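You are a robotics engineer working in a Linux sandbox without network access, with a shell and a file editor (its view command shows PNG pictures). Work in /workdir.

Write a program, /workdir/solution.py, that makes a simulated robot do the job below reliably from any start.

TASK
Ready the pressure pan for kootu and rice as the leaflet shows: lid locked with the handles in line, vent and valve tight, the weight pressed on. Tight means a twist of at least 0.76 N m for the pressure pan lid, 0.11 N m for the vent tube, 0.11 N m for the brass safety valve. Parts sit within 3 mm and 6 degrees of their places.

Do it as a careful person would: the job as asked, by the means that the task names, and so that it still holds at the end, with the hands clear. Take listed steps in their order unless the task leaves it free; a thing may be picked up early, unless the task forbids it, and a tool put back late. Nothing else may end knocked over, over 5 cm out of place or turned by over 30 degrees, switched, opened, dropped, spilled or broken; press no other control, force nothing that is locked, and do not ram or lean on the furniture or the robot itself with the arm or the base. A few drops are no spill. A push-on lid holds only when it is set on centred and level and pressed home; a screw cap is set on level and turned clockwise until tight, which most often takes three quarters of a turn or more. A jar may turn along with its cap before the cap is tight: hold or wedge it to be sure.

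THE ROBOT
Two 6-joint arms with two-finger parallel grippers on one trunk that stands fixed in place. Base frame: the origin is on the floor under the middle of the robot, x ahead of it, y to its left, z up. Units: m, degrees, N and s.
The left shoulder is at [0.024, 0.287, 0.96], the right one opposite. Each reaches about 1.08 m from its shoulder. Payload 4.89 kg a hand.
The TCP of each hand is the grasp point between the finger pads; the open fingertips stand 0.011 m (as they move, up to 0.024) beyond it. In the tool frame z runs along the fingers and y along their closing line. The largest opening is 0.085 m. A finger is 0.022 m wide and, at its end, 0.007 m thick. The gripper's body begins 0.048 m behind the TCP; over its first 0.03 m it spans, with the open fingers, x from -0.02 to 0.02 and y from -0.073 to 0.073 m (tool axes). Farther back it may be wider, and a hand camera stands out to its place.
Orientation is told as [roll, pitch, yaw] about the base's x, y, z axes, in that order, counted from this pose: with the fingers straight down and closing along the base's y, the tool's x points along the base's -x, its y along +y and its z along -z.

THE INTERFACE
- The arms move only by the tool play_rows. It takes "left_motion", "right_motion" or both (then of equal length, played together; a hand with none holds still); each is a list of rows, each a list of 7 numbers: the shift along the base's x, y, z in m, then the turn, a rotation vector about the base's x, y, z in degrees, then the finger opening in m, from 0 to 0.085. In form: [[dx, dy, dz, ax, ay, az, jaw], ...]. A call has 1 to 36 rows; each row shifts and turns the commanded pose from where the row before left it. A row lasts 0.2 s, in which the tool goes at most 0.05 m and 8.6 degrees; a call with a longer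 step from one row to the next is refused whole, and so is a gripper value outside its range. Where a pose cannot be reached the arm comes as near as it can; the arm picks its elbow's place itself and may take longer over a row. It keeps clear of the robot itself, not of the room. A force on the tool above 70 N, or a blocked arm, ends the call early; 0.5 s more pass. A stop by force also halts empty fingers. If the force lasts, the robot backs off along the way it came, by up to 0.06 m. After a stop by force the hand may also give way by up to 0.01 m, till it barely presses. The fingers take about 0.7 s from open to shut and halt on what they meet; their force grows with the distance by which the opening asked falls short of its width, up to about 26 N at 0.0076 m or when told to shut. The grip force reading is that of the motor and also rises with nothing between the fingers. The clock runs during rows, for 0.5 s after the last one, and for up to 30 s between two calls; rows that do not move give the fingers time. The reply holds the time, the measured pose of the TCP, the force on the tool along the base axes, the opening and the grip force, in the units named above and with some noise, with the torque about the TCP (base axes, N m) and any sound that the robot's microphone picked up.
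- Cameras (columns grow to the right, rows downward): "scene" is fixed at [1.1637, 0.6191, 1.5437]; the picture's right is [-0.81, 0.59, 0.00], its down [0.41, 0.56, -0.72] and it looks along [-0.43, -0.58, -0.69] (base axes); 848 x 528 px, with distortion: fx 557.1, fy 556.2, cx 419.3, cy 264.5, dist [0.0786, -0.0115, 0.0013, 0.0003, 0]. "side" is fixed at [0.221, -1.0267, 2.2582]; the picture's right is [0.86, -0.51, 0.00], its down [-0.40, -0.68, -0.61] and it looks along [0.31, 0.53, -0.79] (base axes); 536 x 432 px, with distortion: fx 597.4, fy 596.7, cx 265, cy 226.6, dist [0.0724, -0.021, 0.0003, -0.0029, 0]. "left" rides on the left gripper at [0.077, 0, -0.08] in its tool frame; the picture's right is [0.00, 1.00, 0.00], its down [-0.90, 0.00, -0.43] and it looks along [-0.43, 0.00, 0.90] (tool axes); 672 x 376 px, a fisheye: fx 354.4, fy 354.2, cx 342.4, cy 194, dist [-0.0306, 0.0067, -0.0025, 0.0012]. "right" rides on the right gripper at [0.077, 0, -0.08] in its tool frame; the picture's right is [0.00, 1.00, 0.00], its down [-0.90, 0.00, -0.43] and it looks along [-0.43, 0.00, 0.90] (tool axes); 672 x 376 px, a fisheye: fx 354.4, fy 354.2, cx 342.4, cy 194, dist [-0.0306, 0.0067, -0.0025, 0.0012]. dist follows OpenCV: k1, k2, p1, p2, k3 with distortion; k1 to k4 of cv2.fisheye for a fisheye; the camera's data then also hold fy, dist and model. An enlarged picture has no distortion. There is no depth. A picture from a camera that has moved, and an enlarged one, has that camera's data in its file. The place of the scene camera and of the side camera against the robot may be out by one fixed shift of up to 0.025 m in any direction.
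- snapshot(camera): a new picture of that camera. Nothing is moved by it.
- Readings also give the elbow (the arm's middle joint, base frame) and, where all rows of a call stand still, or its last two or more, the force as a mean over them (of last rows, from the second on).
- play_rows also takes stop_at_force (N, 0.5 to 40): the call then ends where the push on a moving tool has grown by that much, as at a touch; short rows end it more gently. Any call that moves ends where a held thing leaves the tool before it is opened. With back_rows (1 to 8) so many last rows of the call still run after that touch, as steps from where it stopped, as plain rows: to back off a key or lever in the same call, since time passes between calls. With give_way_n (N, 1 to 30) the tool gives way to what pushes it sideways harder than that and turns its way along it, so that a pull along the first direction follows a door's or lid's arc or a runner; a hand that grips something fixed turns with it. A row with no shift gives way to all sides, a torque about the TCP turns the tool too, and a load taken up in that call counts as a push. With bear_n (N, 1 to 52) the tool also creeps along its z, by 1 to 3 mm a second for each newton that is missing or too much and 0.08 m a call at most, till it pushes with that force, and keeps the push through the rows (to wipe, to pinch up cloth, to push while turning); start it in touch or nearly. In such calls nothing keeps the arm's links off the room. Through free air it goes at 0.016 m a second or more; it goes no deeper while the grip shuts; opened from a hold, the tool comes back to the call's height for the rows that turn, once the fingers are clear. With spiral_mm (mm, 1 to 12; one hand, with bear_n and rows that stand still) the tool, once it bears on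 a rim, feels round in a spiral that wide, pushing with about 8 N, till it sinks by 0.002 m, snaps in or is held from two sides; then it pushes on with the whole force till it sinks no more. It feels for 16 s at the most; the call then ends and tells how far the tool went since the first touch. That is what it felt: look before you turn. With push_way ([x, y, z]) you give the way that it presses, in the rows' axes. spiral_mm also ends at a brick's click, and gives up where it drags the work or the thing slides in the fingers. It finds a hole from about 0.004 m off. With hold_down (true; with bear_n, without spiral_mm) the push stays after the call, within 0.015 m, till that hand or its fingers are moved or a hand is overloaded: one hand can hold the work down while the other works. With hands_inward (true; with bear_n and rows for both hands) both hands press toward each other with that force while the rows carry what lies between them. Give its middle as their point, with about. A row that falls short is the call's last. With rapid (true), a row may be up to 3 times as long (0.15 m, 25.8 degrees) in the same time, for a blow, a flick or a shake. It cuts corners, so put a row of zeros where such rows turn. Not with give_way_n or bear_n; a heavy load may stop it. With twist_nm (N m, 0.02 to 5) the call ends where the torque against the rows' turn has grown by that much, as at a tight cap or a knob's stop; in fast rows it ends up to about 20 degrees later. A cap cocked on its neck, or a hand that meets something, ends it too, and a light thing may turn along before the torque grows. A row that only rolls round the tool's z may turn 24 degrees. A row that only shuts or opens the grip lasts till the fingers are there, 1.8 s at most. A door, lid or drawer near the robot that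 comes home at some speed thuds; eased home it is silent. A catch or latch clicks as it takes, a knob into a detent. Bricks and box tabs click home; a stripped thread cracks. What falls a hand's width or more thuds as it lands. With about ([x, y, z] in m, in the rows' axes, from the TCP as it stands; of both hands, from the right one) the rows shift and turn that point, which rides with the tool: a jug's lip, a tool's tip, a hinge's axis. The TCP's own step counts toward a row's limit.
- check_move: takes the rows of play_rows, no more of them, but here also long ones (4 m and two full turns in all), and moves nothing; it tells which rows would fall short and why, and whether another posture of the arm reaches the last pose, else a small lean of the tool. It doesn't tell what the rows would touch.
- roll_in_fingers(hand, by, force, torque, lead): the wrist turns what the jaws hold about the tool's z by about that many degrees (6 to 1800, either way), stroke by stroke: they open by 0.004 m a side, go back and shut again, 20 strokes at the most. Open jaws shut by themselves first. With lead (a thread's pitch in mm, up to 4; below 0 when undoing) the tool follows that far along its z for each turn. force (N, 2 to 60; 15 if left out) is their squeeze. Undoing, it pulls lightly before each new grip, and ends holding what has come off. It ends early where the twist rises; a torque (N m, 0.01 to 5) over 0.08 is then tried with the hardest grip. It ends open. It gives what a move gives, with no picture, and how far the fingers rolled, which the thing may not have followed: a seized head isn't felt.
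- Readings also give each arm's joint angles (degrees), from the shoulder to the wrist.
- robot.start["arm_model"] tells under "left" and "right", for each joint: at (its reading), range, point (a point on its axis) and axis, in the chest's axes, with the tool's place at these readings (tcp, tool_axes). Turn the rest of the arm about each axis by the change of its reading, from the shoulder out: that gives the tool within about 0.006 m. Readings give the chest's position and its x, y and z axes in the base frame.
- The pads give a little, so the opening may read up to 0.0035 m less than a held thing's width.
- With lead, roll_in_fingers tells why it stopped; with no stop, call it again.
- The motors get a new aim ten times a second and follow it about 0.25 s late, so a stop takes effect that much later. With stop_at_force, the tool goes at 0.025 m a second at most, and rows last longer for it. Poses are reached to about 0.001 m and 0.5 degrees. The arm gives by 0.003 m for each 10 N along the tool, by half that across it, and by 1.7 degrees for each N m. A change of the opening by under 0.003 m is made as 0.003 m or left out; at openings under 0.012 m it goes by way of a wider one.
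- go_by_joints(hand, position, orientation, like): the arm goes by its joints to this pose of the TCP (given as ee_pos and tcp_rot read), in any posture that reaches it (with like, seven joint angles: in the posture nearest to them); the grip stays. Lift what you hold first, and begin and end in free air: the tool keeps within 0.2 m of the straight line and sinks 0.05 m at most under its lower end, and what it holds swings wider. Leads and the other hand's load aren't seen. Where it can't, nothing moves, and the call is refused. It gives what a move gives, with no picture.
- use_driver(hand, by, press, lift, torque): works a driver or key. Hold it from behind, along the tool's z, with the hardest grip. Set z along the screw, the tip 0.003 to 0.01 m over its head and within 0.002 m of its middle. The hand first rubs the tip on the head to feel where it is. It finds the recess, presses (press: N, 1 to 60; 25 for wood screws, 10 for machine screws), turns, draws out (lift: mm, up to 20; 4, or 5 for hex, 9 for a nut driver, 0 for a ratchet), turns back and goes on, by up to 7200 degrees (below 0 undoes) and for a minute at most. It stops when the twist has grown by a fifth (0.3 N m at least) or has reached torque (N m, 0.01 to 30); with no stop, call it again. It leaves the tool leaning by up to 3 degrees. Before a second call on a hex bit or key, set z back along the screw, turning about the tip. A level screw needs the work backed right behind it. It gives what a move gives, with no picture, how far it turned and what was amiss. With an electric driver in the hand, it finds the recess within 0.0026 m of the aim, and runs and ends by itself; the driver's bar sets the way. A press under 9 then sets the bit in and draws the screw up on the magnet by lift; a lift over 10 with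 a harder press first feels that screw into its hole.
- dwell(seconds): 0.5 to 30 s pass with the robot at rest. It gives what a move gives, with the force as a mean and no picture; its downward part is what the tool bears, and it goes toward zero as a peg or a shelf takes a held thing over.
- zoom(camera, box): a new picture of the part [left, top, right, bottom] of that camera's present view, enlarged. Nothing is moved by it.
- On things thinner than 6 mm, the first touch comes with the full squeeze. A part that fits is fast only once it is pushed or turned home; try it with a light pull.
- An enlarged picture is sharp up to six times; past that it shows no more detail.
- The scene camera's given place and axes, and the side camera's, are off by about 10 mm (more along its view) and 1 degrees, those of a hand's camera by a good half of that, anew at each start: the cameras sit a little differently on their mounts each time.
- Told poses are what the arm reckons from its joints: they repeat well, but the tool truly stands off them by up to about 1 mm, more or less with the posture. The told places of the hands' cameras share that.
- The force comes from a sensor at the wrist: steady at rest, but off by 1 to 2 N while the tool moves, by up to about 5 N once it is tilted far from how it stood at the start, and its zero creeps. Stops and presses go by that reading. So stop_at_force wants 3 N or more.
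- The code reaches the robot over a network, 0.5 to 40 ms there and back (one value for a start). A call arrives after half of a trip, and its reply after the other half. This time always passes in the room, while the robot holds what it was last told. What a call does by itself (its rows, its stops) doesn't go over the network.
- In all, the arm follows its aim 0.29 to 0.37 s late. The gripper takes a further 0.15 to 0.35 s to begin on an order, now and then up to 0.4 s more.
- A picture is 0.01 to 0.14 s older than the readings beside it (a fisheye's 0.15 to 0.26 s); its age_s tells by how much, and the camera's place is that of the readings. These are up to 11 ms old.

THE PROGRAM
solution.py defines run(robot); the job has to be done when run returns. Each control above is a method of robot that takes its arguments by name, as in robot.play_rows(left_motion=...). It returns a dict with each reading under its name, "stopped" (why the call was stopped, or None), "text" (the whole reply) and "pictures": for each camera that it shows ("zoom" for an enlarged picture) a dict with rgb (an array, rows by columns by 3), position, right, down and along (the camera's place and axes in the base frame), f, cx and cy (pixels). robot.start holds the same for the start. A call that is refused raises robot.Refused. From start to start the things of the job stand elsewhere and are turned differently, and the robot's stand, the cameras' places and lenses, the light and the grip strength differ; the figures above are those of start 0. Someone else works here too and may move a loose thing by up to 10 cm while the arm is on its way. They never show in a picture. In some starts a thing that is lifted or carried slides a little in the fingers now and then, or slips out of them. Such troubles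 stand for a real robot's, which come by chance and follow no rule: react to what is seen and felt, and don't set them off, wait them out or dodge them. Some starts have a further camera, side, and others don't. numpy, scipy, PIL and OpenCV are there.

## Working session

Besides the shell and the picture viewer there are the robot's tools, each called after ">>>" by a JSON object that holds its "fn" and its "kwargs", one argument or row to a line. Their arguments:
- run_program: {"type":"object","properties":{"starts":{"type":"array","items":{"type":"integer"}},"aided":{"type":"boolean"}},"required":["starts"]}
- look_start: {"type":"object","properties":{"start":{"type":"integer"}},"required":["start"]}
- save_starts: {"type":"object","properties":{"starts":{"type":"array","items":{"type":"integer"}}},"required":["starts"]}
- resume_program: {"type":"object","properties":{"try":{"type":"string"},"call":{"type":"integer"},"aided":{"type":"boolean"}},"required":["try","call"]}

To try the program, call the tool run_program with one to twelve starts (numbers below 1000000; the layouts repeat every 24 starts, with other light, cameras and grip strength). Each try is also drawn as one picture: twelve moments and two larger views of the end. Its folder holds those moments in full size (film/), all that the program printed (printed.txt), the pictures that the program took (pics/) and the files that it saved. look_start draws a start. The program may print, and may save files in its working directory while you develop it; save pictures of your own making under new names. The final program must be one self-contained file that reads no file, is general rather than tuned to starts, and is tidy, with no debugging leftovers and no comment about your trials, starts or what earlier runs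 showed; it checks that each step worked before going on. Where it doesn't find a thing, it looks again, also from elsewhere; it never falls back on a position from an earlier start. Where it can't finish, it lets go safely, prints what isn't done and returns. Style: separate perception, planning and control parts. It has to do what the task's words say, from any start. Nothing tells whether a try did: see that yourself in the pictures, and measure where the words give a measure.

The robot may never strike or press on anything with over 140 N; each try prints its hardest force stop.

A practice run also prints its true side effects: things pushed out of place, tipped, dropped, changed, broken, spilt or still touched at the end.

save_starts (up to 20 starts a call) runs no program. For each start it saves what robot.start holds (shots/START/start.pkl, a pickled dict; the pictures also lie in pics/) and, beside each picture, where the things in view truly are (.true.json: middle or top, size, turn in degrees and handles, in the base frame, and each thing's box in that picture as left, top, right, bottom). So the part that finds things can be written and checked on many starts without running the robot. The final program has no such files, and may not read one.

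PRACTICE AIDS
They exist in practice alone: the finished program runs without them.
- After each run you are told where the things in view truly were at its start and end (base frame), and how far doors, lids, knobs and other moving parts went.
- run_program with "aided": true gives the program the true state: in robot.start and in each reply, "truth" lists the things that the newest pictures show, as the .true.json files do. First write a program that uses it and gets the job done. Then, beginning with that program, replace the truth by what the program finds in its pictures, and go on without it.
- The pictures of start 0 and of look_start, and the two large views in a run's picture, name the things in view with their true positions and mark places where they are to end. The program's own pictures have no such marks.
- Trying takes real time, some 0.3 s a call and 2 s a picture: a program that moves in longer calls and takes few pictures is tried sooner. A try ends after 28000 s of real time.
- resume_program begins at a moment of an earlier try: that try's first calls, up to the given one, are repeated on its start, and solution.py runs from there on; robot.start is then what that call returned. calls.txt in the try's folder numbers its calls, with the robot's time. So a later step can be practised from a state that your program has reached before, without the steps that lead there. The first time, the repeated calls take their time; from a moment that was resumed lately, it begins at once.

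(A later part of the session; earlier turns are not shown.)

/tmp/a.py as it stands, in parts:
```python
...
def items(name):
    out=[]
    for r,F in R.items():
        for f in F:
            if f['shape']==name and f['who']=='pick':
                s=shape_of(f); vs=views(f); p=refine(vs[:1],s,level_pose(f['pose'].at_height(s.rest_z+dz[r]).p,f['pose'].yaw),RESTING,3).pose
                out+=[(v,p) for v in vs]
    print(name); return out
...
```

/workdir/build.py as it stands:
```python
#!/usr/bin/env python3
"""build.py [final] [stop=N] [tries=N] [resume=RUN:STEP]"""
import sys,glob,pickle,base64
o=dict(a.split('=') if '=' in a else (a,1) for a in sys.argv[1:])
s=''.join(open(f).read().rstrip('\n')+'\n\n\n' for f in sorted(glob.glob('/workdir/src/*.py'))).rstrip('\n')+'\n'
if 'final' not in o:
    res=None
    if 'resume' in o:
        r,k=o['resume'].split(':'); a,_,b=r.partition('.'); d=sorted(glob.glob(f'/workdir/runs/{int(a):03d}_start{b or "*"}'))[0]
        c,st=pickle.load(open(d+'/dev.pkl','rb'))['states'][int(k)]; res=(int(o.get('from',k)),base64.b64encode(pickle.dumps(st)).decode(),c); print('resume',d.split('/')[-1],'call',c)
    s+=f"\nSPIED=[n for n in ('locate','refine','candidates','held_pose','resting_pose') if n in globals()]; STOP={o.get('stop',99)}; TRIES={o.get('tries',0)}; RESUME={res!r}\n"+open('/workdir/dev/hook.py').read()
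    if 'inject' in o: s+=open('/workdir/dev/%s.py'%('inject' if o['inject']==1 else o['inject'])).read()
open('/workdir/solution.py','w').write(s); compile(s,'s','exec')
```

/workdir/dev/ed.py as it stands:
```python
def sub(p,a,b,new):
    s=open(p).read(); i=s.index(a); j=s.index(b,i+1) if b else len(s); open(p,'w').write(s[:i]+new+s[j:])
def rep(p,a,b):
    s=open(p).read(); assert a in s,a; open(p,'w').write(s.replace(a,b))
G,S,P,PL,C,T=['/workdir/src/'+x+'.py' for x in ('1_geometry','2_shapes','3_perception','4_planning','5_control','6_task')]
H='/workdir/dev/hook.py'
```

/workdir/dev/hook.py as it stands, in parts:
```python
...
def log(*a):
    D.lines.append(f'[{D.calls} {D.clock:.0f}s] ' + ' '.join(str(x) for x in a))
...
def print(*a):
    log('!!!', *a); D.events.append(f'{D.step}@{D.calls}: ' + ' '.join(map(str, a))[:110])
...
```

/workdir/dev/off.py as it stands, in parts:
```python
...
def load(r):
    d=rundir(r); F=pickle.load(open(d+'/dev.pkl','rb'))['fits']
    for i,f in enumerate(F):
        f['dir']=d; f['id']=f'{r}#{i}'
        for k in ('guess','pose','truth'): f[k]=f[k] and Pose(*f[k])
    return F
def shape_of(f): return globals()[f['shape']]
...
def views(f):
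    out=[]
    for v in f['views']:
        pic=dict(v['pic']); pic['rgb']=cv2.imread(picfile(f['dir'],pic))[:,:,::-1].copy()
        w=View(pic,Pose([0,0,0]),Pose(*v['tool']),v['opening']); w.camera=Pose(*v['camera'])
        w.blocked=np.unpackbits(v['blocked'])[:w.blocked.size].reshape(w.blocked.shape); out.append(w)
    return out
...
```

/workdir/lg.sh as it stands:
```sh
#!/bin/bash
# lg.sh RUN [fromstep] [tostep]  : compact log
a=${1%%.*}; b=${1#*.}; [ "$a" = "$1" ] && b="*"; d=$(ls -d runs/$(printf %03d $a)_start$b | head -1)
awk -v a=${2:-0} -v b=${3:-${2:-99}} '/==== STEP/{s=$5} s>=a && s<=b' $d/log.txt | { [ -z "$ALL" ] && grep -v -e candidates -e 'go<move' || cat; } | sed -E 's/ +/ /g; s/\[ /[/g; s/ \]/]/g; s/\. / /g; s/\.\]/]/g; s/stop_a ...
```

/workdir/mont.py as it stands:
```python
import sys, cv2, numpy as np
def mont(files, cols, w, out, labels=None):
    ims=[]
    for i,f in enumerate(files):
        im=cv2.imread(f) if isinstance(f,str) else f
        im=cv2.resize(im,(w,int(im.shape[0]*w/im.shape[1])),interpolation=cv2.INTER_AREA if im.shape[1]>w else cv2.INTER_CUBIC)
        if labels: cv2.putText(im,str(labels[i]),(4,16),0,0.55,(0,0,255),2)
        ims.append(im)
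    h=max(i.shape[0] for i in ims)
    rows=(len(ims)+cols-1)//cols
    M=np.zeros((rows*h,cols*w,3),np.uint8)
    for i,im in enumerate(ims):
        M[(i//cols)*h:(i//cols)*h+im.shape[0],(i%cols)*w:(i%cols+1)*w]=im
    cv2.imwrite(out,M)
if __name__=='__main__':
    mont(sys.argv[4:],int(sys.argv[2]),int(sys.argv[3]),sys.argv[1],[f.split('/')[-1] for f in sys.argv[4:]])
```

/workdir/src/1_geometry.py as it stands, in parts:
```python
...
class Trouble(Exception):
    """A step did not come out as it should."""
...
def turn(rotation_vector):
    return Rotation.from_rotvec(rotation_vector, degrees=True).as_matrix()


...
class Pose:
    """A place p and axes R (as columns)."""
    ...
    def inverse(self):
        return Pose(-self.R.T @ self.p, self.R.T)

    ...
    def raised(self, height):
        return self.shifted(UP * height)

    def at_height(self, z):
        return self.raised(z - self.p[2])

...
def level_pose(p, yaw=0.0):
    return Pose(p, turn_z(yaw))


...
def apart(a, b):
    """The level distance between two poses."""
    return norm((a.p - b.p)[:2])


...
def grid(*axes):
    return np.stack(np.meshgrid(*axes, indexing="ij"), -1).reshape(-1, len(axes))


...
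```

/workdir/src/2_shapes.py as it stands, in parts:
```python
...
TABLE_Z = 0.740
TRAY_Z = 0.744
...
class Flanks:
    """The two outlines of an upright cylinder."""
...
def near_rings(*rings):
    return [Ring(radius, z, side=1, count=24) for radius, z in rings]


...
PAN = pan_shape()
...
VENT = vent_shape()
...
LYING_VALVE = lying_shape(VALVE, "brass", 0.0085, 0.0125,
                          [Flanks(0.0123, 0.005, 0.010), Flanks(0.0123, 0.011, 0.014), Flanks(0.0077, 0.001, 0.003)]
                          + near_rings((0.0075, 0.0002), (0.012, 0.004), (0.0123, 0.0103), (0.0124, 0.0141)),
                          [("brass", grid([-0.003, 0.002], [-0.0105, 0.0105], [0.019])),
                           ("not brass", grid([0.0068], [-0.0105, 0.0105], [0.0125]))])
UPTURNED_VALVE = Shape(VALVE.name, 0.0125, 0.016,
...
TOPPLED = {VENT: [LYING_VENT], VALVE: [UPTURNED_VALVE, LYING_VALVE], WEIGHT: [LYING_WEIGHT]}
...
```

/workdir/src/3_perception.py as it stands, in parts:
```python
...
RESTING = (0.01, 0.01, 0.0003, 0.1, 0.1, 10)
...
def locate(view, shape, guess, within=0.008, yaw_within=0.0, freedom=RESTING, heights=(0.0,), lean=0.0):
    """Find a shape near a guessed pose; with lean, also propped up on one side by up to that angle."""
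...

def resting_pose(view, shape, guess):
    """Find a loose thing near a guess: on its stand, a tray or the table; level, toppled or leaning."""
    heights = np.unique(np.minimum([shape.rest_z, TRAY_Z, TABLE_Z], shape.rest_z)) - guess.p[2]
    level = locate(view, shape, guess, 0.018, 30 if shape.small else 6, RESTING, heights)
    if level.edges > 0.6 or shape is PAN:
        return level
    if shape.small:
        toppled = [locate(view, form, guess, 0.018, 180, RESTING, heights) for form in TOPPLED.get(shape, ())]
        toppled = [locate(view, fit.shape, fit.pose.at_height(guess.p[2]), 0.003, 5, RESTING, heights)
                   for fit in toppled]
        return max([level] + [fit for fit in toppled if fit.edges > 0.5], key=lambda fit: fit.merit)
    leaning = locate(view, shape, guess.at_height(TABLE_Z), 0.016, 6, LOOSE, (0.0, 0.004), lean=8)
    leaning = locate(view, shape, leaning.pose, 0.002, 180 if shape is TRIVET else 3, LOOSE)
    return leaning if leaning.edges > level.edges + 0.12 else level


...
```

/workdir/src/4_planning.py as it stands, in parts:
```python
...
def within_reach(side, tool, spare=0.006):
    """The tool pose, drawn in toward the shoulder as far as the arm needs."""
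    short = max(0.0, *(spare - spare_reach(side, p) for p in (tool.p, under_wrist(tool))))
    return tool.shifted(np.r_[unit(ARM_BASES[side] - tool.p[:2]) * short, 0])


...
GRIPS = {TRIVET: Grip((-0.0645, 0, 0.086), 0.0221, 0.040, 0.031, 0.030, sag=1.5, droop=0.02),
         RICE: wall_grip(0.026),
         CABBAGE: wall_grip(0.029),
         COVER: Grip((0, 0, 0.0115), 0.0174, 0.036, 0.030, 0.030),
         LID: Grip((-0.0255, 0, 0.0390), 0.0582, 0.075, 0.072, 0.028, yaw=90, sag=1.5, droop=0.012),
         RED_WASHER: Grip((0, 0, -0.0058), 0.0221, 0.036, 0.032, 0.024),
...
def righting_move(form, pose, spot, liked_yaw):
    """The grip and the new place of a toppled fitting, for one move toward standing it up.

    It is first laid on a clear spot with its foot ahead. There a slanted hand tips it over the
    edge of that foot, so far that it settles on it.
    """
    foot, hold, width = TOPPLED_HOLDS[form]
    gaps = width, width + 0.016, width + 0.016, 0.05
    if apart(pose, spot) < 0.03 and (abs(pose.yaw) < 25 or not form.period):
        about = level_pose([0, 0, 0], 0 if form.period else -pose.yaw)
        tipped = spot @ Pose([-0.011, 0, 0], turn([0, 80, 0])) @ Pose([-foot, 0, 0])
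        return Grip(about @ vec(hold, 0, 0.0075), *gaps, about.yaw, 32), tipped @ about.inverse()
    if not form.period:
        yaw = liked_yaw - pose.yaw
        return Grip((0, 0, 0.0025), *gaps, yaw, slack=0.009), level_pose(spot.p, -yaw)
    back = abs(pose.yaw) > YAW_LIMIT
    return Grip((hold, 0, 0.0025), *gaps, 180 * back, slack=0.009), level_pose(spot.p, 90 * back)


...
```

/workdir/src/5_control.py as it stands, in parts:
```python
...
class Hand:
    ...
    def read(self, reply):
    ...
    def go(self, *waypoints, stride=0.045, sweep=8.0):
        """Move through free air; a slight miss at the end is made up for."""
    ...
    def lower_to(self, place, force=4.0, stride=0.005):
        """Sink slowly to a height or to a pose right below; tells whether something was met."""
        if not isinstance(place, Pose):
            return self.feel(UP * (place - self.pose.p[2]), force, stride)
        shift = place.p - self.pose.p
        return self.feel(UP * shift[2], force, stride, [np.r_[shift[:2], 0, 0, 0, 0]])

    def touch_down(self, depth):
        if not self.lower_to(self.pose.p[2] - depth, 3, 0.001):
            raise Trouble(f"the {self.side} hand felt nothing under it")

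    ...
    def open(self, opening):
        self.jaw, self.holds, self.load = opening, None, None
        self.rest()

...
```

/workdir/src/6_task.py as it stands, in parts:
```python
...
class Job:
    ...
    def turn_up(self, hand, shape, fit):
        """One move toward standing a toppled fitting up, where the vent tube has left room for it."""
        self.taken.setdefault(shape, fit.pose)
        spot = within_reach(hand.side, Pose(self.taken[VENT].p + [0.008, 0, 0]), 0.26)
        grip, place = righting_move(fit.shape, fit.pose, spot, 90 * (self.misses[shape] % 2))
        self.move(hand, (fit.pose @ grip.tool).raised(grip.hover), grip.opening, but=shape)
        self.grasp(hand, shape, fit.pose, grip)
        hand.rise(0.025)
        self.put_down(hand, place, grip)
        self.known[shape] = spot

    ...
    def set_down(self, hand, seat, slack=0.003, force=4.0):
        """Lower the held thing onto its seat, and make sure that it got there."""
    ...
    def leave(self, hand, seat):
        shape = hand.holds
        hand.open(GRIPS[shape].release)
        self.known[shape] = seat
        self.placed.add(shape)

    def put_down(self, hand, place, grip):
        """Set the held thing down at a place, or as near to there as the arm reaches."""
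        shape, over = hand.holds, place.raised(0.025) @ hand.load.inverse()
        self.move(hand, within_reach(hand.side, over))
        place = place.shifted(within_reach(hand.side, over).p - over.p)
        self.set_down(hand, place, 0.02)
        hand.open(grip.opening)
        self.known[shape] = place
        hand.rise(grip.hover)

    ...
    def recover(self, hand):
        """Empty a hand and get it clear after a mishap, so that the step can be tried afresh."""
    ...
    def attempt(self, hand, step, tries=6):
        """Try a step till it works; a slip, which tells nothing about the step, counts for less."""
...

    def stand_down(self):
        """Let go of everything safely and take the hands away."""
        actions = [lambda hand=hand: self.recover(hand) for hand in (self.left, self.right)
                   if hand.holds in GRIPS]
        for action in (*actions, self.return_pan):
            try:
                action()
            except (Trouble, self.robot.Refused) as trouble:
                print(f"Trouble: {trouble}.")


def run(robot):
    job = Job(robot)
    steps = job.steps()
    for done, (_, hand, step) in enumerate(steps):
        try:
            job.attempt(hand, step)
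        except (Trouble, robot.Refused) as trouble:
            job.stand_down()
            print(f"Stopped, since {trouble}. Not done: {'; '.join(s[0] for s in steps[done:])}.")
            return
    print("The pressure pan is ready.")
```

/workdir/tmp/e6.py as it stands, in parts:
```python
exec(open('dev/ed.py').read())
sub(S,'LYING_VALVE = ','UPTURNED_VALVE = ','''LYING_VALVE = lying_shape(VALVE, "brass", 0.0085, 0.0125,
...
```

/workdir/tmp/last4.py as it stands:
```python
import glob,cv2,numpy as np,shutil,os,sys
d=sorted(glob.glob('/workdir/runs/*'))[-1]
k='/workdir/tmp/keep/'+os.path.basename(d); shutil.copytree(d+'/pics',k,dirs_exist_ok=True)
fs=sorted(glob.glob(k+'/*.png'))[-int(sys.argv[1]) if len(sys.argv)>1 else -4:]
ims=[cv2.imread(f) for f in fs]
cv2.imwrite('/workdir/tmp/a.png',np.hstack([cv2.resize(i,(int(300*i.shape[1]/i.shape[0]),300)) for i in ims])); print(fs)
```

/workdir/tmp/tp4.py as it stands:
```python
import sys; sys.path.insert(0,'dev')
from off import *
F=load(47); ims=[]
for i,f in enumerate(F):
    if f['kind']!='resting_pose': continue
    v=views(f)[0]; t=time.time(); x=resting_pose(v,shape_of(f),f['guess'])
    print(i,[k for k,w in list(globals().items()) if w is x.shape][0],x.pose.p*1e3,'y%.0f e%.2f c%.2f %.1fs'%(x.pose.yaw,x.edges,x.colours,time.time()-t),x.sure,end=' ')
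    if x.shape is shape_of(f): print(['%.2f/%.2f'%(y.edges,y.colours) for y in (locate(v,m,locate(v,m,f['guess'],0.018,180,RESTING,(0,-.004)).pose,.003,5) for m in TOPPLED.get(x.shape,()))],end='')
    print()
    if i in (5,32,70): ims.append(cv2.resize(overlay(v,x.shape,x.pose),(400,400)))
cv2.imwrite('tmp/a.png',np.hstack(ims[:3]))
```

View /workdir/tmp/a.png

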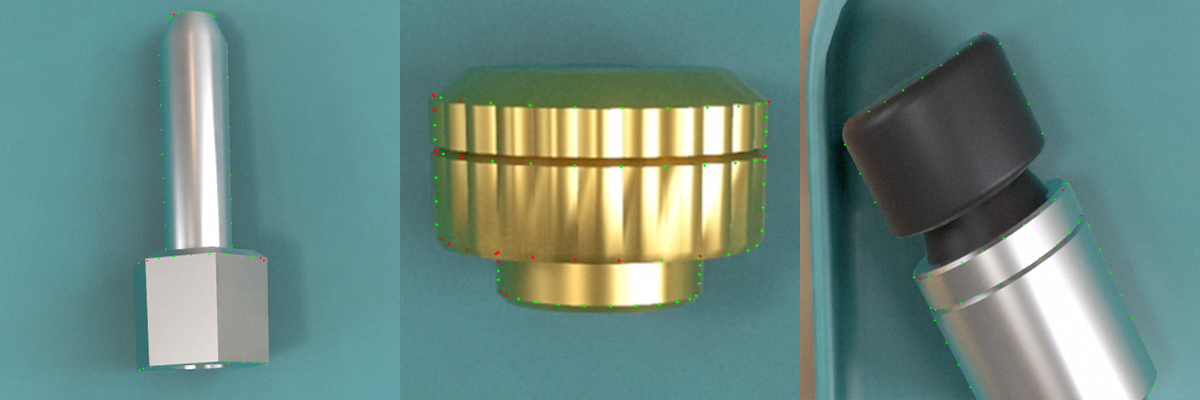

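```bash
cd /workdir && cat > tmp/e7.py <<'E'
exec(open('dev/ed.py').read())
rep(S,'''[Flanks(0.0123, 0.005, 0.010), Flanks(0.0123, 0.011, 0.014), Flanks(0.0077, 0.001, 0.003)]
                          + near_rings((0.0075, 0.0002), (0.012, 0.004), (0.0123, 0.0103), (0.0124, 0.0141)),''',
'''[Flanks(0.012, 0.005, 0.010), Flanks(0.012, 0.011, 0.014), Flanks(0.0075, 0.001, 0.003)]
                          + near_rings((0.0073, 0.0004), (0.0119, 0.0039), (0.012, 0.0102), (0.012, 0.0139)),''')
sub(T,'    def stand_down',None,'''    def stand_down(self):
        """Let go of everything safely and take the hands away; tells whether the pan is back in its place."""
        actions = [lambda hand=hand: self.recover(hand) for hand in (self.left, self.right)
                   if hand.holds in GRIPS]
        for action in (*actions, self.return_pan):
            try:
                action()
            except (Trouble, self.robot.Refused) as trouble:
                print(f"Trouble: {trouble}.")
        return self.home is None or apart(self.known[PAN], self.home) < 0.02


def run(robot):
    job = Job(robot)
    steps = job.steps()
    for done, (_, hand, step) in enumerate(steps):
        try:
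            job.attempt(hand, step)
        except (Trouble, robot.Refused) as trouble:
            undone = steps[done:-1] if job.stand_down() else steps[done:]
            print(f"Stopped, since {trouble}. Not done: {'; '.join(s[0] for s in undone) or 'the hands parked'}.")
            return
    print("The pressure pan is ready.")
''')
E
python3 tmp/e7.py; python3 tmp/tp4.py | grep LYING_VALVE; ./build.py resume=43.430:13; grep -n -e '!!!' -e 'STEP 1[345]' runs/043_start430/log.txt | cut -c1-140 | tail -12
```

```text
32 LYING_VALVE [761.61 372.2  744.05] y0 e0.75 c0.25 2.1s False 
39 LYING_VALVE [761.65 371.64 744.08] y-0 e0.74 c0.29 2.1s False 
40 LYING_VALVE [761.64 371.85 744.06] y-0 e0.76 c0.31 2.1s True 
47 LYING_VALVE [761.62 372.06 744.09] y-0 e0.73 c0.33 2.0s True 
48 LYING_VALVE [761.92 371.82 744.11] y-0 e0.72 c0.32 2.0s True 
49 LYING_VALVE [761.91 371.7  744.09] y-0 e0.78 c0.32 2.0s True 
56 LYING_VALVE [761.63 372.   744.05] y-0 e0.75 c0.35 2.1s True 
resume 043_start430 call 295
259:[183 407s] !!! Trouble: the lid slipped out of the fingers.
317:[234 497s] !!! The lid is locked with 1.48 N m, 1.1 degrees off the line.
367:[275 651s] !!! The vent tube is down on its washer and holds 0.18 N m.
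392:[295 684s] ==== STEP 13 the safety valve tight
402:[303 702s] !!! Trouble: the safety valve slipped out of the fingers.
453:[345 778s] !!! Trouble: the safety valve was not found.
501:[384 846s] !!! Trouble: the safety valve was not found.
551:[425 918s] !!! Trouble: the safety valve was not found.
597:[462 984s] !!! Trouble: the safety valve was not found.
645:[501 1056s] !!! Trouble: the safety valve was not found.
695:[542 1128s] !!! Trouble: the safety valve was not found.
704:[550 1149s] !!! Stopped, since the safety valve was not found. Not done: the safety valve tight; the weight pressed on; the pan back in 
```

```bash
cd /workdir && cat > tmp/e8.py <<'E'
exec(open('dev/ed.py').read())
rep(S,'''[("brass", grid([-0.003, 0.002], [-0.0105, 0.0105], [0.019])),
                           ("not brass", grid([0.0068], [-0.0105, 0.0105], [0.0125]))])''','''[("not brass", grid([0.0075], [-0.0105, 0.0105], [0.018]))])''')
E
python3 tmp/e8.py; python3 tmp/tp4.py | grep VALVE; ./build.py resume=43.430:13; python3 - <<'E'
import pickle
st=pickle.load(open('/workdir/runs/043_start430/dev.pkl','rb'))['states'][13][1][0]
print([ (k[1],v[1].round(3).tolist()) for k,v in st['taken'][1]])
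E
```

```text
23 VALVE [632.41 240.3  740.  ] y-60 e0.01 c0.03 2.2s False ['0.01/0.03', '0.00/0.03']
30 UPTURNED_VALVE [682.14 172.19 743.92] y-0 e0.96 c0.89 2.2s True 
31 UPTURNED_VALVE [763.46 375.42 743.92] y0 e0.98 c0.82 2.1s True 
32 LYING_VALVE [761.61 372.21 744.06] y0 e0.75 c0.76 2.4s True 
39 LYING_VALVE [761.65 372.08 744.06] y0 e0.80 c0.65 2.3s True 
40 LYING_VALVE [761.64 372.26 743.99] y0 e0.76 c0.72 2.1s True 
47 VALVE [763.23 373.06 739.99] y0 e0.27 c0.65 2.0s False ['0.35/0.51', '0.48/0.79']
48 LYING_VALVE [761.93 371.87 744.08] y-0 e0.71 c0.74 2.0s True 
49 LYING_VALVE [761.91 372.1  744.05] y0 e0.79 c0.71 2.0s True 
56 LYING_VALVE [761.63 372.39 744.03] y0 e0.81 c0.70 2.0s True 
57 VALVE [765.63 376.88 744.09] y-0 e0.80 c0.82 0.2s True ['0.17/0.82', '0.24/0.72']
resume 043_start430 call 295
[('TRIVET', [0.755, -0.313, 0.744]), ('RICE', [0.762, -0.481, 0.744]), ('CABBAGE', [0.943, -0.347, 0.745]), ('COVER', [0.935, -0.475, 0.744]), ('LID', [0.894, 0.346, 0.744]), ('RED_WASHER', [0.734, 0.415, 0.754]), ('VENT', [0.734, 0.345, 0.744]), ('BLACK_WASHER', [0.734, 0.275, 0.754])]
```

```bash
cd /workdir && python3 - <<'E'
import pickle,glob
o=[]
for d in sorted(glob.glob('runs/04[13]_*')):
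    S=pickle.load(open(d+'/dev.pkl','rb'))['states']
    st=S[13][1][0]; t={k[1]:v[1] for k,v in st['taken'][1]}; k={k[1]:v[1] for k,v in st['known'][1]}
    o.append((d[-3:],t['VENT'][:2].round(3).tolist(),k['PAN'][:2].round(2).tolist()))
print(o)
E
```

```text
[('408', [0.737, 0.347], [0.78, -0.03]), ('409', [0.737, 0.335], [0.77, -0.03]), ('410', [0.743, 0.295], [0.74, -0.07]), ('411', [0.729, 0.499], [0.72, 0.14]), ('412', [0.69, 0.28], [0.72, -0.09]), ('413', [0.637, 0.384], [0.79, -0.0]), ('414', [0.687, 0.435], [0.81, 0.04]), ('415', [0.691, 0.345], [0.77, -0.03]), ('416', [0.74, 0.378], [0.8, 0.01]), ('417', [0.687, 0.485], [0.78, 0.09]), ('418', [0.637, 0.285], [0.74, -0.09]), ('419', [0.731, 0.328], [0.77, -0.04]), ('420', [0.688, 0.493], [0.79, 0.08]), ('421', [0.733, 0.399], [0.8, 0.03]), ('422', [0.691, 0.508], [0.79, 0.08]), ('423', [0.643, 0.341], [0.77, -0.03]), ('424', [0.737, 0.385], [0.8, 0.02]), ('425', [0.691, 0.432], [0.81, 0.04]), ('426', [0.639, 0.376], [0.79, -0.0]), ('427', [0.68, 0.396], [0.8, 0.02]), ('428', [0.687, 0.435], [0.81, 0.04]), ('429', [0.731, 0.392], [0.8, 0.02]), ('430', [0.734, 0.345], [0.77, -0.02]), ('431', [0.736, 0.427], [0.8, 0.05])]
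```

```bash
cd /workdir && python3 - <<'E'
exec(open('dev/ed.py').read())
rep(T,"[0.008, 0, 0]), 0.26)","[0.008, 0, 0]), 0.22)")
rep(PL,"width + 0.016, width + 0.016, 0.05","width + 0.016, width + 0.016, 0.035")
E
./build.py resume=43.430:13
```

```text
resume 043_start430 call 295
```

>>> {"fn": "resume_program", "kwargs": {
  "try": "043_start430",
  "call": 304
}}

```text
start 430: the program ran to its end; ended at 1208 s after 235 calls; force stops 0; side effects: safety valve on the floor; picture: runs/048_start430/film.png
truly, at the start (base frame, m): pressure pan middle [0.857, -0.051, 0.796], turned -180.0 degrees; lifting trivet middle [0.763, -0.283, 0.794], turned -87.0 degrees; rice pan middle [0.763, -0.481, 0.766], turned -87.0 degrees; cabbage pan middle [0.936, -0.292, 0.766], turned -87.0 degrees; flat pan cover middle [0.936, -0.473, 0.755], turned -87.0 degrees; red washer middle [0.734, 0.416, 0.754], turned -90.0 degrees; black washer middle [0.735, 0.276, 0.754], turned -90.0 degrees; pressure pan lid middle [0.895, 0.277, 0.769], turned -90.0 degrees; vent tube middle [0.734, 0.346, 0.765], turned -90.0 degrees; brass safety valve middle [0.735, 0.206, 0.752], turned -90.0 degrees; small whistle weight middle [0.736, 0.136, 0.767], turned -90.0 degrees; teal tray middle [0.846, -0.377, 0.746], turned -87.0 degrees
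truly, at the end (base frame, m): pressure pan middle [0.853, -0.048, 0.796], turned 180.0 degrees; lifting trivet middle [0.92, -0.048, 0.795], turned -1.0 degrees; rice pan middle [0.92, -0.049, 0.774], turned -87.0 degrees; cabbage pan middle [0.921, -0.048, 0.813], turned -86.0 degrees; flat pan cover middle [0.92, -0.048, 0.841], turned -87.0 degrees; red washer middle [0.92, -0.048, 0.884], turned -79.0 degrees; black washer middle [0.969, -0.049, 0.883], turned -34.0 degrees; pressure pan lid middle [0.855, -0.048, 0.87], turned 179.0 degrees; vent tube middle [0.919, -0.048, 0.906], turned -41.0 degrees; brass safety valve middle [0.569, 0.196, 0.008], turned 110.0 degrees; small whistle weight middle [0.736, 0.136, 0.767], turned -90.0 degrees
13@349: Trouble: the safety valve was not found.
13@384: Trouble: the safety valve was not found.
13@419: Trouble: the safety valve was not found.
13@454: Trouble: the safety valve was not found.
13@487: Trouble: the safety valve was not found.
13@522: Trouble: the safety valve was not found.
13@530: Stopped, since the safety valve was not found. Not done: the safety valve tight; the weight pressed on. | calls 530 pics 107 1902s
```

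```bash
cd /workdir && ALL=1 ./lg.sh 43.430 13 | head -22 | cut -c1-220; echo; ALL=1 ./lg.sh 48 13 | head -20 | cut -c1-200; sed -n 296,308p runs/043_start430/calls.txt; echo; sed -n 296,308p runs/048_start430/calls.txt; ls runs/048_start430/pics | head -8; tail -3 runs/043_start430/printed.txt | cut -c1-200
```

```text
[295 684s] ==== STEP 13 the safety valve tight
[296 690s] L go<move [770.9 156.1 836.6] [-0.1 0.3 -45] w85.1 F [0.4 -0.5 -0.3] 
[297 690s] #152 resting_pose VALVE 088_zoom [734.8 204.7 744.2] y-45.0 t0.0 e0.80 c0.74 dg [8.2 4.7 0.2] 0.3s
[298 694s] L go<move [735.1 204.3 796.2] [0 0 44.9] w40.5 F [0 -0.1 -0.4] 
[299 694s] #153 refine VALVE 089_zoom [734.7 204.6 745] y45.0 t0.0 e0.81 c0.75 dg [-0 -0.1 0.8] 0.1s
[299 694s] #154 locate VALVE 089_zoom [734.9 204.6 744.7] y45.0 t0.0 e0.81 c0.71 dg [0.2 0 -0.2] 0.1s
[300 696s] L lower_to<grasp {sf: 4.0} [734.9 204.2 771.3] [0 0 44.9] w40.5 F [0.8 -0.6 0] 
[301 698s] L shut<grasp [734.8 204.2 771.2] [0 0 44.9] w23.9 F [0.5 -0.7 -0.1] 
[302 700s] L go<rise [734.6 204.4 796] [0 0 44.9] w23.9 F [0.2 -0.7 -0.1] 
[303 702s] L go<move [734 204.5 936.3] [0 -0.1 44.9] w0.0 F [0.2 -0.8 -0.9] {stopped: stopped in row 6 (left hand): the held thing left the tool; the commanded pose is now the measured one} 
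[303 702s] !!! Trouble: the safety valve slipped out of the fingers.
[304 703s] L open<recover [734 204.5 936.6] [0 -0.1 44.9] w12.7 F [0.3 -1.1 -1.2] 
[305 705s] L go<rise [733.9 204.5 975.9] [0 -0.1 44.9] w12.7 F [-0.1 -0.1 -0.7] 
[306 708s] L go<move [778.4 248.8 837] [0 -0.1 44.9] w85.1 F [0.3 -1.1 -0.4] 
[307 708s] #155 resting_pose VALVE 090_zoom [726.5 209.2 744] y45.0 t0.0 e0.01 c0.03 dg [-7.7 4.5 -0] 0.3s
[308 712s] L go<move [674 204.5 1019.8] [0 0.1 0.2] w85.1 F [-0.2 -0.6 -0.5] 
[309 712s] #156 candidates VALVE 091_left [709.9 256.5 738.8] y-0.0 t0.0 e0.70 c0.93 dg [0 0 0] 0.4s
[309 712s] #157 candidates VALVE 091_left [1026.7 145.6 743.7] y0.0 t0.0 e0.30 c0.39 dg [0 0 0] 0.4s
[310 715s] L go<move [772.9 256.7 836.2] [0 0.2 -0.3] w85.1 F [0.4 -0.8 -0.3] 
[311 715s] #158 resting_pose VALVE 092_zoom [709.8 260.9 740] y-0.0 t0.0 e0.32 c0.91 dg [-0.1 4.4 -4] 0.3s
[312 719s] L go<move [659.6 319.7 1020.4] [-0.2 -0.1 0.2] w85.1 F [-0.1 -0.5 -0.5] 
[313 719s] #159 candidates VALVE 093_left [708.4 255 741.6] y-0.0 t0.0 e0.79 c0.93 dg [0 0 0] 0.4s

[297 703s] ==== STEP 13 the safety valve tight
[298 708s] L go<move [771 156.8 836.4] [0.1 -0.1 -44.8] w85.1 F [0.4 -1.1 -0.3] 
[299 708s] #0 resting_pose VALVE 003_zoom [725 207.2 740] y-45.0 t0.0 e0.02 c0.03 dg [-1.5 7.2 -4] 2.2s
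[300 714s] L go<move [666.5 199.4 1020.1] [0 -0.1 -0.3] w85.1 F [0.1 -1.2 -0.5] 
[301 714s] #1 candidates VALVE 004_left [710.3 256.5 738.3] y0.0 t0.0 e0.65 c0.93 dg [0 0 0] 0.2s
[301 714s] #2 candidates VALVE 004_left [1026.5 196.3 743.7] y-0.0 t0.0 e0.30 c0.36 dg [0 0 0] 0.2s
[301 714s] #3 candidates UPTURNED_VALVE 004_left [708.4 255.8 745.3] y-0.0 t0.0 e0.59 c0.93 dg [0 0 0] 0.2s
[301 714s] #4 candidates UPTURNED_VALVE 004_left [1025.7 191.6 743.8] y-0.0 t0.0 e0.35 c0.35 dg [0 0 0] 0.2s
[301 714s] #5 candidates LYING_VALVE 004_left [707.2 257.2 745.4] y77.4 t0.0 e0.56 c0.82 dg [0 0 0] 0.5s
[301 714s] #6 candidates LYING_VALVE 004_left [1015.4 141.8 744.6] y-84.9 t0.0 e0.23 c0.31 dg [0 0 0] 0.5s
[302 718s] L go<move [772.5 256.3 836.3] [0 0.2 0.2] w85.1 F [0.4 0.1 0.2] 
[303 718s] #7 resting_pose VALVE 005_zoom [709.8 256.2 744.5] y0.0 t0.0 e0.99 c0.82 dg [-0.5 -0.3 0.5] 2.1s
[304 722s] L go<move [710.2 256.2 805.7] [-0.1 0.1 -0.3] w40.5 F [-0.6 -0.6 -1] 
[305 724s] L lower_to<grasp {sf: 4.0} [710.4 256.2 770.7] [-0.1 0.1 -0.3] w40.5 F [0.3 -0.6 0.1] 
[306 726s] L shut<grasp [710.3 256.2 770.7] [-0.1 0.1 -0.3] w24.9 F [0.2 -0.7 -0.1] 
[307 728s] L go<rise [710.2 256.3 795.3] [-0.1 0.1 -0.3] w24.9 F [-0.2 -0.6 -1.3] 
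[308 730s] L go<move [576.6 363.5 795.8] [-0.1 0.1 -0.3] w24.3 F [-0.1 -0.7 -0.9] 
[309 732s] L go<set_down [576.4 362.8 795.6] [-0.1 0.1 -0.3] w24.3 F [0.2 -1 -1.1] 
[310 734s] L lower_to<set_down {sf: 5.0} [576.2 363 779.2] [-0.1 0.1 -0.3] w24.3 F [-0.1 -0.3 0.1] 
[311 736s] L lower_to<set_down {sf: 4.0} [576.8 363.5 764.6] [-0.1 0.1 -0.3] w24.3 F [-0.4 -1.3 -1.1] 
296 689.6 s play_rows
297 689.6 s zoom
298 694.0 s play_rows
299 694.1 s zoom
300 696.4 s play_rows
301 698.3 s play_rows
302 700.0 s play_rows
303 701.6 s play_rows
304 703.1 s play_rows
305 705.0 s play_rows
306 707.7 s play_rows
307 707.7 s zoom
308 711.8 s play_rows

296 689.6 s play_rows
297 689.6 s zoom
298 694.0 s play_rows
299 694.1 s zoom
300 696.4 s play_rows
301 698.3 s play_rows
302 700.0 s play_rows
303 701.6 s play_rows
304 703.1 s play_rows
305 703.1 s snapshot
306 703.2 s snapshot
307 707.7 s play_rows
308 707.7 s zoom
349_left.json
349_left.png
350_right.json
350_right.png
352_zoom.json
352_zoom.png
355_left.json
355_left.png
13@501: Trouble: the safety valve was not found.
13@542: Trouble: the safety valve was not found.
13@550: Stopped, since the safety valve was not found. Not done: the safety valve tight; the weight pressed on; the pa | calls 550 pics 205 3350s
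```

View /workdir/runs/048_start430/film.png

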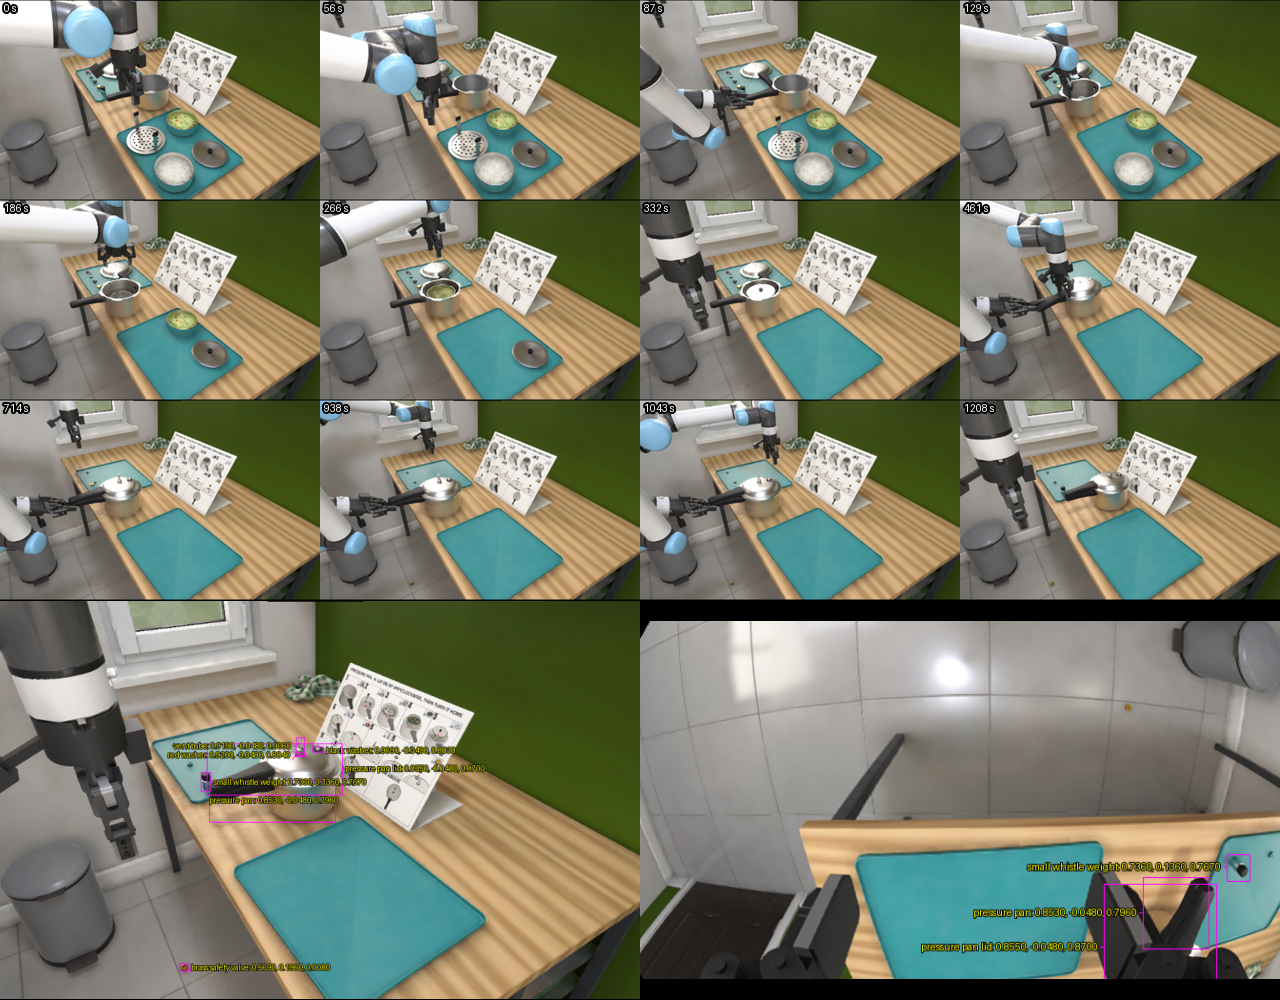

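```bash
cd /workdir && python3 - <<'E'
import glob,re,collections
c=collections.Counter()
for d in sorted(glob.glob('runs/0[34]*')):
    try: L=open(d+'/log.txt').read().split('\n')
    except: continue
    step=None
    for i,l in enumerate(L):
        m=re.search(r'STEP (\d+)',l)
        if m: step=int(m[1])
        if 'lower_to<set_down' in l and 'lower_to<set_down' not in L[i+1]:
            c[(step,'put_' in L[i+1] and 'put_lid' not in L[i+1],'stopped' in l)]+=1
print(sorted(c.items()))
E
```

```text
[((2, False, True), 74), ((2, True, True), 3), ((3, True, False), 3), ((3, True, True), 5), ((4, False, False), 63), ((4, False, True), 15), ((4, True, False), 1), ((4, True, True), 7), ((5, False, True), 70), ((8, False, True), 47), ((8, True, True), 1), ((11, True, True), 1), ((12, True, True), 1), ((13, True, False), 1), ((13, True, True), 4), ((14, True, True), 2)]
```

```bash
cd /workdir && grep -n -e 'spot = ' -e 'def set_down' -A9 src/6_task.py | head -40
```

```text
187:        spot = within_reach(hand.side, Pose(self.taken[VENT].p + [0.008, 0, 0]), 0.22)
188-        grip, place = righting_move(fit.shape, fit.pose, spot, 90 * (self.misses[shape] % 2))
189-        self.move(hand, (fit.pose @ grip.tool).raised(grip.hover), grip.opening, but=shape)
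190-        self.grasp(hand, shape, fit.pose, grip)
191-        hand.rise(0.025)
192-        self.put_down(hand, place, grip)
193-        self.known[shape] = spot
194-
195-    def pick(self, hand, shape):
196-        grip = GRIPS[shape]
--
245:    def set_down(self, hand, seat, slack=0.003, force=4.0):
246-        """Lower the held thing onto its seat, and make sure that it got there."""
247-        tool = seat @ hand.load.inverse()
248-        hand.go(tool.at_height(hand.pose.p[2]))
249-        if not hand.lower_to(tool.raised(0.009), force + 1):
250-            hand.lower_to(tool.raised(-0.006), force, 0.0015)
251-        if hand.pose.p[2] > tool.p[2] + slack:
252-            raise Trouble(f"the {hand.holds.name} caught on its way down")
253-
254-    def leave(self, hand, seat):
```

```bash
cd /workdir && python3 - <<'E'
exec(open('dev/ed.py').read())
rep(T,"within_reach(hand.side, Pose(self.taken[VENT].p + [0.008, 0, 0]), 0.22)","Pose(self.taken[VENT].p + [0.008, 0, 0])")
sub(T,'    def set_down','    def leave(','''    def set_down(self, hand, seat, slack=0.003, force=4.0):
        """Lower the held thing onto its seat and make sure that it got there; tells whether that was felt."""
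        tool = seat @ hand.load.inverse()
        hand.go(tool.at_height(hand.pose.p[2]))
        felt = hand.lower_to(tool.raised(0.009), force + 1) or hand.lower_to(tool.raised(-0.006), force, 0.0015)
        if hand.pose.p[2] > tool.p[2] + slack:
            raise Trouble(f"the {hand.holds.name} caught on its way down")
        return felt

''')
rep(T,"        self.set_down(hand, place, 0.02)\n","        if not self.set_down(hand, place, 0.02):\n            hand.touch_down(0.015)\n")
E
./build.py resume=43.430:13
```

```text
resume 043_start430 call 295
```

>>> {"fn": "resume_program", "kwargs": {
  "try": "043_start430",
  "call": 304
}}

```text
start 430: the program ran to its end; ended at 1151 s after 174 calls; force stops 0; side effects: none; picture: runs/049_start430/film.png
truly, at the start (base frame, m): pressure pan middle [0.857, -0.051, 0.796], turned -180.0 degrees; lifting trivet middle [0.763, -0.283, 0.794], turned -87.0 degrees; rice pan middle [0.763, -0.481, 0.766], turned -87.0 degrees; cabbage pan middle [0.936, -0.292, 0.766], turned -87.0 degrees; flat pan cover middle [0.936, -0.473, 0.755], turned -87.0 degrees; red washer middle [0.734, 0.416, 0.754], turned -90.0 degrees; black washer middle [0.735, 0.276, 0.754], turned -90.0 degrees; pressure pan lid middle [0.895, 0.277, 0.769], turned -90.0 degrees; vent tube middle [0.734, 0.346, 0.765], turned -90.0 degrees; brass safety valve middle [0.735, 0.206, 0.752], turned -90.0 degrees; small whistle weight middle [0.736, 0.136, 0.767], turned -90.0 degrees; teal tray middle [0.846, -0.377, 0.746], turned -87.0 degrees
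truly, at the end (base frame, m): pressure pan middle [0.853, -0.047, 0.796], turned 180.0 degrees; red washer middle [0.92, -0.048, 0.884], turned -79.0 degrees; black washer middle [0.969, -0.048, 0.883], turned -34.0 degrees; pressure pan lid middle [0.855, -0.047, 0.87], turned 180.0 degrees; vent tube middle [0.92, -0.048, 0.906], turned -41.0 degrees; brass safety valve middle [0.97, -0.048, 0.892], turned 93.0 degrees; small whistle weight middle [0.92, -0.048, 0.928], turned 41.0 degrees
13@345: Trouble: the safety valve slipped out of the fingers.
13@441: The safety valve is down on its washer and holds 0.18 N m.
15@469: The pressure pan is ready. | calls 469 pics 28 1642s
```

```bash
cd /workdir; cp -r src src_049; ALL=1 ./lg.sh 49 13 | grep -e resting -e '!!!' -e 'shut<' -e 'open<' -e 'out of reach' -e 'left the tool' | cut -c1-170
```

```text
[299 708s] #0 resting_pose VALVE 003_zoom [729.4 193.9 744] y-45.0 t0.0 e0.02 c0.03 dg [2.9 -6.1 0] 2.2s
[303 718s] #7 resting_pose VALVE 005_zoom [709.8 256 744.5] y0.0 t0.0 e0.99 c0.82 dg [-0.5 -0.6 0.5] 2.2s
[306 726s] L shut<grasp [709.7 255.7 771.1] [0.1 0 -0.3] w24.3 F [0.1 -0.5 -0.1] 
[312 737s] L open<put_down [742.1 345.2 770.9] [0 0 -0.3] w40.5 F [0.4 0.2 0] 
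[315 741s] #8 resting_pose VALVE 006_zoom [742.2 346.5 744.5] y0.0 t0.0 e0.99 c0.82 dg [0.1 1.8 0.5] 2.2s
[318 750s] L shut<grasp [734 346.5 772.3] [0.2 -31.9 0.1] w24.3 F [-3.3 0.6 1.7] 
[324 762s] L open<put_down [754.7 344.7 772] [0.6 47.8 0.4] w41.2 F [1.9 -4.3 -3.4] 
[327 767s] #9 resting_pose VALVE 007_zoom [737.1 344.1 744] y-0.3 t0.0 e0.81 c0.52 dg [-5.1 -0.6 0] 2.8s
[330 777s] L shut<grasp [723.7 344.3 772.3] [0.2 -32.1 -0.3] w23.9 F [-2.8 1.7 1.4] 
[336 790s] L open<put_down [754.8 344.8 770.6] [0.1 47.8 -0.1] w40.5 F [2.4 -4.2 -2.7] 
[339 794s] #10 resting_pose VALVE 008_zoom [743.1 344.9 744.3] y-0.0 t0.0 e0.83 c0.70 dg [1 0.2 0.3] 0.2s
[343 801s] L shut<grasp [743.7 344.7 771.7] [-0.2 -0.1 0] w23.9 F [-0.2 -0.8 0.1] 
[345 804s] L go<move [743.4 344.5 960.7] [-0.2 -0.1 0] w0.0 F [0 -0.3 -0.7] {stopped: stopped in row 7 (left hand): the held thing left the tool; the commanded pose is no
[345 804s] !!! Trouble: the safety valve slipped out of the fingers.
[346 806s] L open<recover [743.5 344.5 960.7] [-0.2 -0.1 0] w12.7 F [0 -0.2 -0.6] 
[349 810s] #13 resting_pose VALVE 010_zoom [760.8 342.9 740] y-0.0 t0.0 e0.01 c0.03 dg [18.1 -1.5 -4] 2.2s
[353 820s] #20 resting_pose VALVE 012_zoom [796.2 344.7 744.5] y-0.0 t0.0 e0.98 c0.82 dg [-0.3 0.7 0.5] 2.1s
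[356 828s] L shut<grasp [796 344.4 770.7] [0.1 0 0] w24.3 F [-0.1 -1.3 0.1] 
[362 839s] L open<put_down [741.5 344.2 770.9] [0.1 0 0] w40.5 F [0.1 -0.6 0.5] 
[365 843s] #21 resting_pose VALVE 013_zoom [741.8 352.1 744.5] y0.0 t0.0 e0.99 c0.82 dg [-0.3 7.4 0.5] 2.2s
[368 852s] L shut<grasp [732.5 352.3 771.6] [-0.2 -32.1 0] w23.9 F [-2.8 0.8 0.4] 
[374 864s] L open<put_down [753.6 344.1 770.2] [-0.1 48 0] w40.5 F [2.9 -4 -2.9] 
[377 869s] #22 resting_pose VALVE 014_zoom [740.5 340.2 740] y179.2 t0.0 e0.53 c0.82 dg [-1.6 -4.5 -4] 2.0s
[381 880s] L shut<grasp [740.9 340.1 768.8] [0 0.2 -0.7] w23.9 F [0.6 -1.4 -0.2] 
[387 893s] L open<put_down [741.8 343.9 768.8] [0.2 0.3 -89.9] w40.1 F [0.4 -0.8 0.1] 
[390 899s] #23 resting_pose VALVE 015_zoom [743.7 344.5 744] y-0.0 t0.0 e0.27 c0.71 dg [1.6 -0.2 -0] 2.4s
[394 908s] #30 resting_pose VALVE 017_zoom [744.9 347 744.2] y-89.8 t0.0 e0.85 c0.72 dg [2.3 -0.2 0.2] 2.1s
[397 919s] L shut<grasp [744.8 347.5 770.2] [0 0 -89.8] w24.9 F [-0.9 -1.1 0.3] 
[403 931s] L open<put_down [741.5 345 770.1] [-0.4 0.1 0] w40.5 F [-0.1 -0.9 -0.5] 
[406 935s] #31 resting_pose VALVE 018_zoom [742.3 338.4 740] y0.0 t0.0 e0.32 c0.63 dg [0.2 -6.3 -4] 2.1s
[410 945s] #38 resting_pose VALVE 020_zoom [741.6 338.3 744.2] y0.0 t0.0 e0.76 c0.67 dg [0.8 2.5 0.2] 2.2s
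[413 954s] L shut<grasp [728.7 338 771.7] [-0.1 -32.1 0] w24.9 F [-2.6 -0.1 0.8] 
[419 966s] L open<put_down [755 344.7 769.7] [0 48.1 0.2] w40.9 F [2.2 -4.2 -3] 
[422 971s] #39 resting_pose VALVE 021_zoom [744.9 343.8 744.3] y-0.0 t0.0 e0.82 c0.71 dg [2.8 -0.9 0.3] 0.2s
[426 977s] L shut<grasp [745.3 343.6 771.8] [0.3 -0.2 -0.1] w24.9 F [-0.1 -1.2 -0.3] 
[434 996s] L open<leave [821.3 -22.4 916.8] [0.5 -0.1 55] w34.4 F [-0.2 -0.8 -0.4] 
[441 1084s] !!! The safety valve is down on its washer and holds 0.18 N m.
```

```bash
cd /workdir && python3 tmp/last4.py 1 > /dev/null; for r in 047_start426 049_start430; do mkdir -p runs/$r/pics; cp -n tmp/keep/$r/* runs/$r/pics/; ls runs/$r/pics | wc -l; done; python3 - <<'E'
exec(open('dev/ed.py').read())
sub(P,'def resting_pose','    leaning = locate','''def toppled_pose(view, form, guess, heights):
    """Find a toppled fitting near a guess. Its rough outline is much alike after a quarter turn."""
    rough = locate(view, form, guess, 0.018, 180).pose.at_height(guess.p[2])
    return max((locate(view, form, rough @ level_pose([0, 0, 0], angle), 0.005, 6, RESTING, heights)
                for angle in range(0, form.period or 1, 90)), key=lambda fit: fit.merit)


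def resting_pose(view, shape, guess):
    """Find a loose thing near a guess: on its stand, a tray or the table; level, toppled or leaning."""
    heights = np.unique(np.minimum([shape.rest_z, TRAY_Z, TABLE_Z], shape.rest_z)) - guess.p[2]
    level = locate(view, shape, guess, 0.018, 30 if shape.small else 6, RESTING, heights)
    if level.edges > 0.6 or shape is PAN:
        return level
    if shape.small:
        toppled = [toppled_pose(view, form, guess, heights) for form in TOPPLED.get(shape, ())]
        return max([level] + [fit for fit in toppled if fit.edges > 0.55], key=lambda fit: fit.merit)
''')
E
cat > tmp/tp4.py <<'E'
import sys; sys.path.insert(0,'dev')
from off import *
for r in (47,49):
  for i,f in enumerate(load(r)):
    if f['kind']!='resting_pose' or f['c']<.3: continue
    v=views(f)[0]; t=time.time(); x=resting_pose(v,shape_of(f),f['guess'])
    print(r,i,[k for k,w in list(globals().items()) if w is x.shape][0],x.pose.p*1e3,'y%.0f e%.2f c%.2f %.1fs'%(x.pose.yaw,x.edges,x.colours,time.time()-t),x.sure)
E
python3 tmp/tp4.py
```

```text
88
56
47 5 LYING_VENT [747.26 375.02 743.72] y-25 e0.81 c0.75 1.8s True
47 6 VENT [755.51 376.44 743.75] y13 e0.99 c0.85 0.4s True
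47 18 BLACK_WASHER [638.18 305.31 752.69] y-0 e0.99 c0.95 0.2s True
47 30 UPTURNED_VALVE [682.14 172.19 743.92] y-0 e0.96 c0.89 2.0s True
47 31 UPTURNED_VALVE [763.46 375.42 743.92] y0 e0.98 c0.82 2.0s True
47 32 LYING_VALVE [761.61 372.2  744.05] y0 e0.75 c0.76 2.2s True
47 39 LYING_VALVE [761.65 372.08 744.06] y0 e0.80 c0.65 2.1s True
47 40 LYING_VALVE [761.64 372.26 743.99] y0 e0.76 c0.72 2.0s True
47 47 LYING_VALVE [761.61 372.47 744.09] y-0 e0.78 c0.74 2.0s True
47 48 LYING_VALVE [761.93 372.17 744.06] y0 e0.78 c0.71 2.0s True
47 49 LYING_VALVE [761.91 372.12 744.03] y0 e0.79 c0.71 2.2s True
47 56 LYING_VALVE [761.63 372.39 744.03] y0 e0.81 c0.70 2.0s True
47 57 VALVE [765.63 376.88 744.09] y-0 e0.80 c0.82 0.2s True
47 70 LYING_WEIGHT [604.79 127.71 743.98] y30 e0.81 c0.82 1.8s True
47 71 LYING_WEIGHT [763.22 378.09 743.91] y-1 e0.88 c0.84 1.7s True
47 72 WEIGHT [763.55 376.96 744.32] y-0 e0.63 c0.95 0.2s True
47 73 WEIGHT [763.63 376.76 744.24] y-0 e0.63 c0.95 0.2s True
49 7 UPTURNED_VALVE [709.79 256.04 744.48] y0 e0.99 c0.82 2.1s True
49 8 UPTURNED_VALVE [742.25 346.47 744.52] y0 e0.99 c0.82 2.1s True
49 9 LYING_VALVE [737.06 344.13 744.02] y-0 e0.81 c0.52 2.1s True
49 10 VALVE [743.08 344.86 744.31] y-0 e0.83 c0.70 0.2s True
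49 20 UPTURNED_VALVE [796.24 344.74 744.46] y0 e0.98 c0.82 2.0s True
49 21 UPTURNED_VALVE [741.83 352.06 744.53] y0 e0.99 c0.82 2.4s True
49 22 LYING_VALVE [737.86 343.84 744.16] y-0 e0.78 c0.58 2.4s True
49 23 LYING_VALVE [744.83 346.99 744.15] y-90 e0.82 c0.69 2.5s True
49 30 LYING_VALVE [744.88 347.04 744.16] y-90 e0.85 c0.72 2.2s True
49 31 LYING_VALVE [741.41 337.71 744.1 ] y-0 e0.82 c0.64 2.1s True
49 38 LYING_VALVE [741.6  338.34 744.21] y0 e0.79 c0.67 2.5s True
49 39 VALVE [744.87 343.81 744.27] y-0 e0.82 c0.71 0.2s True
49 47 WEIGHT [735.33 134.74 744.39] y-60 e0.63 c0.95 0.2s True
```

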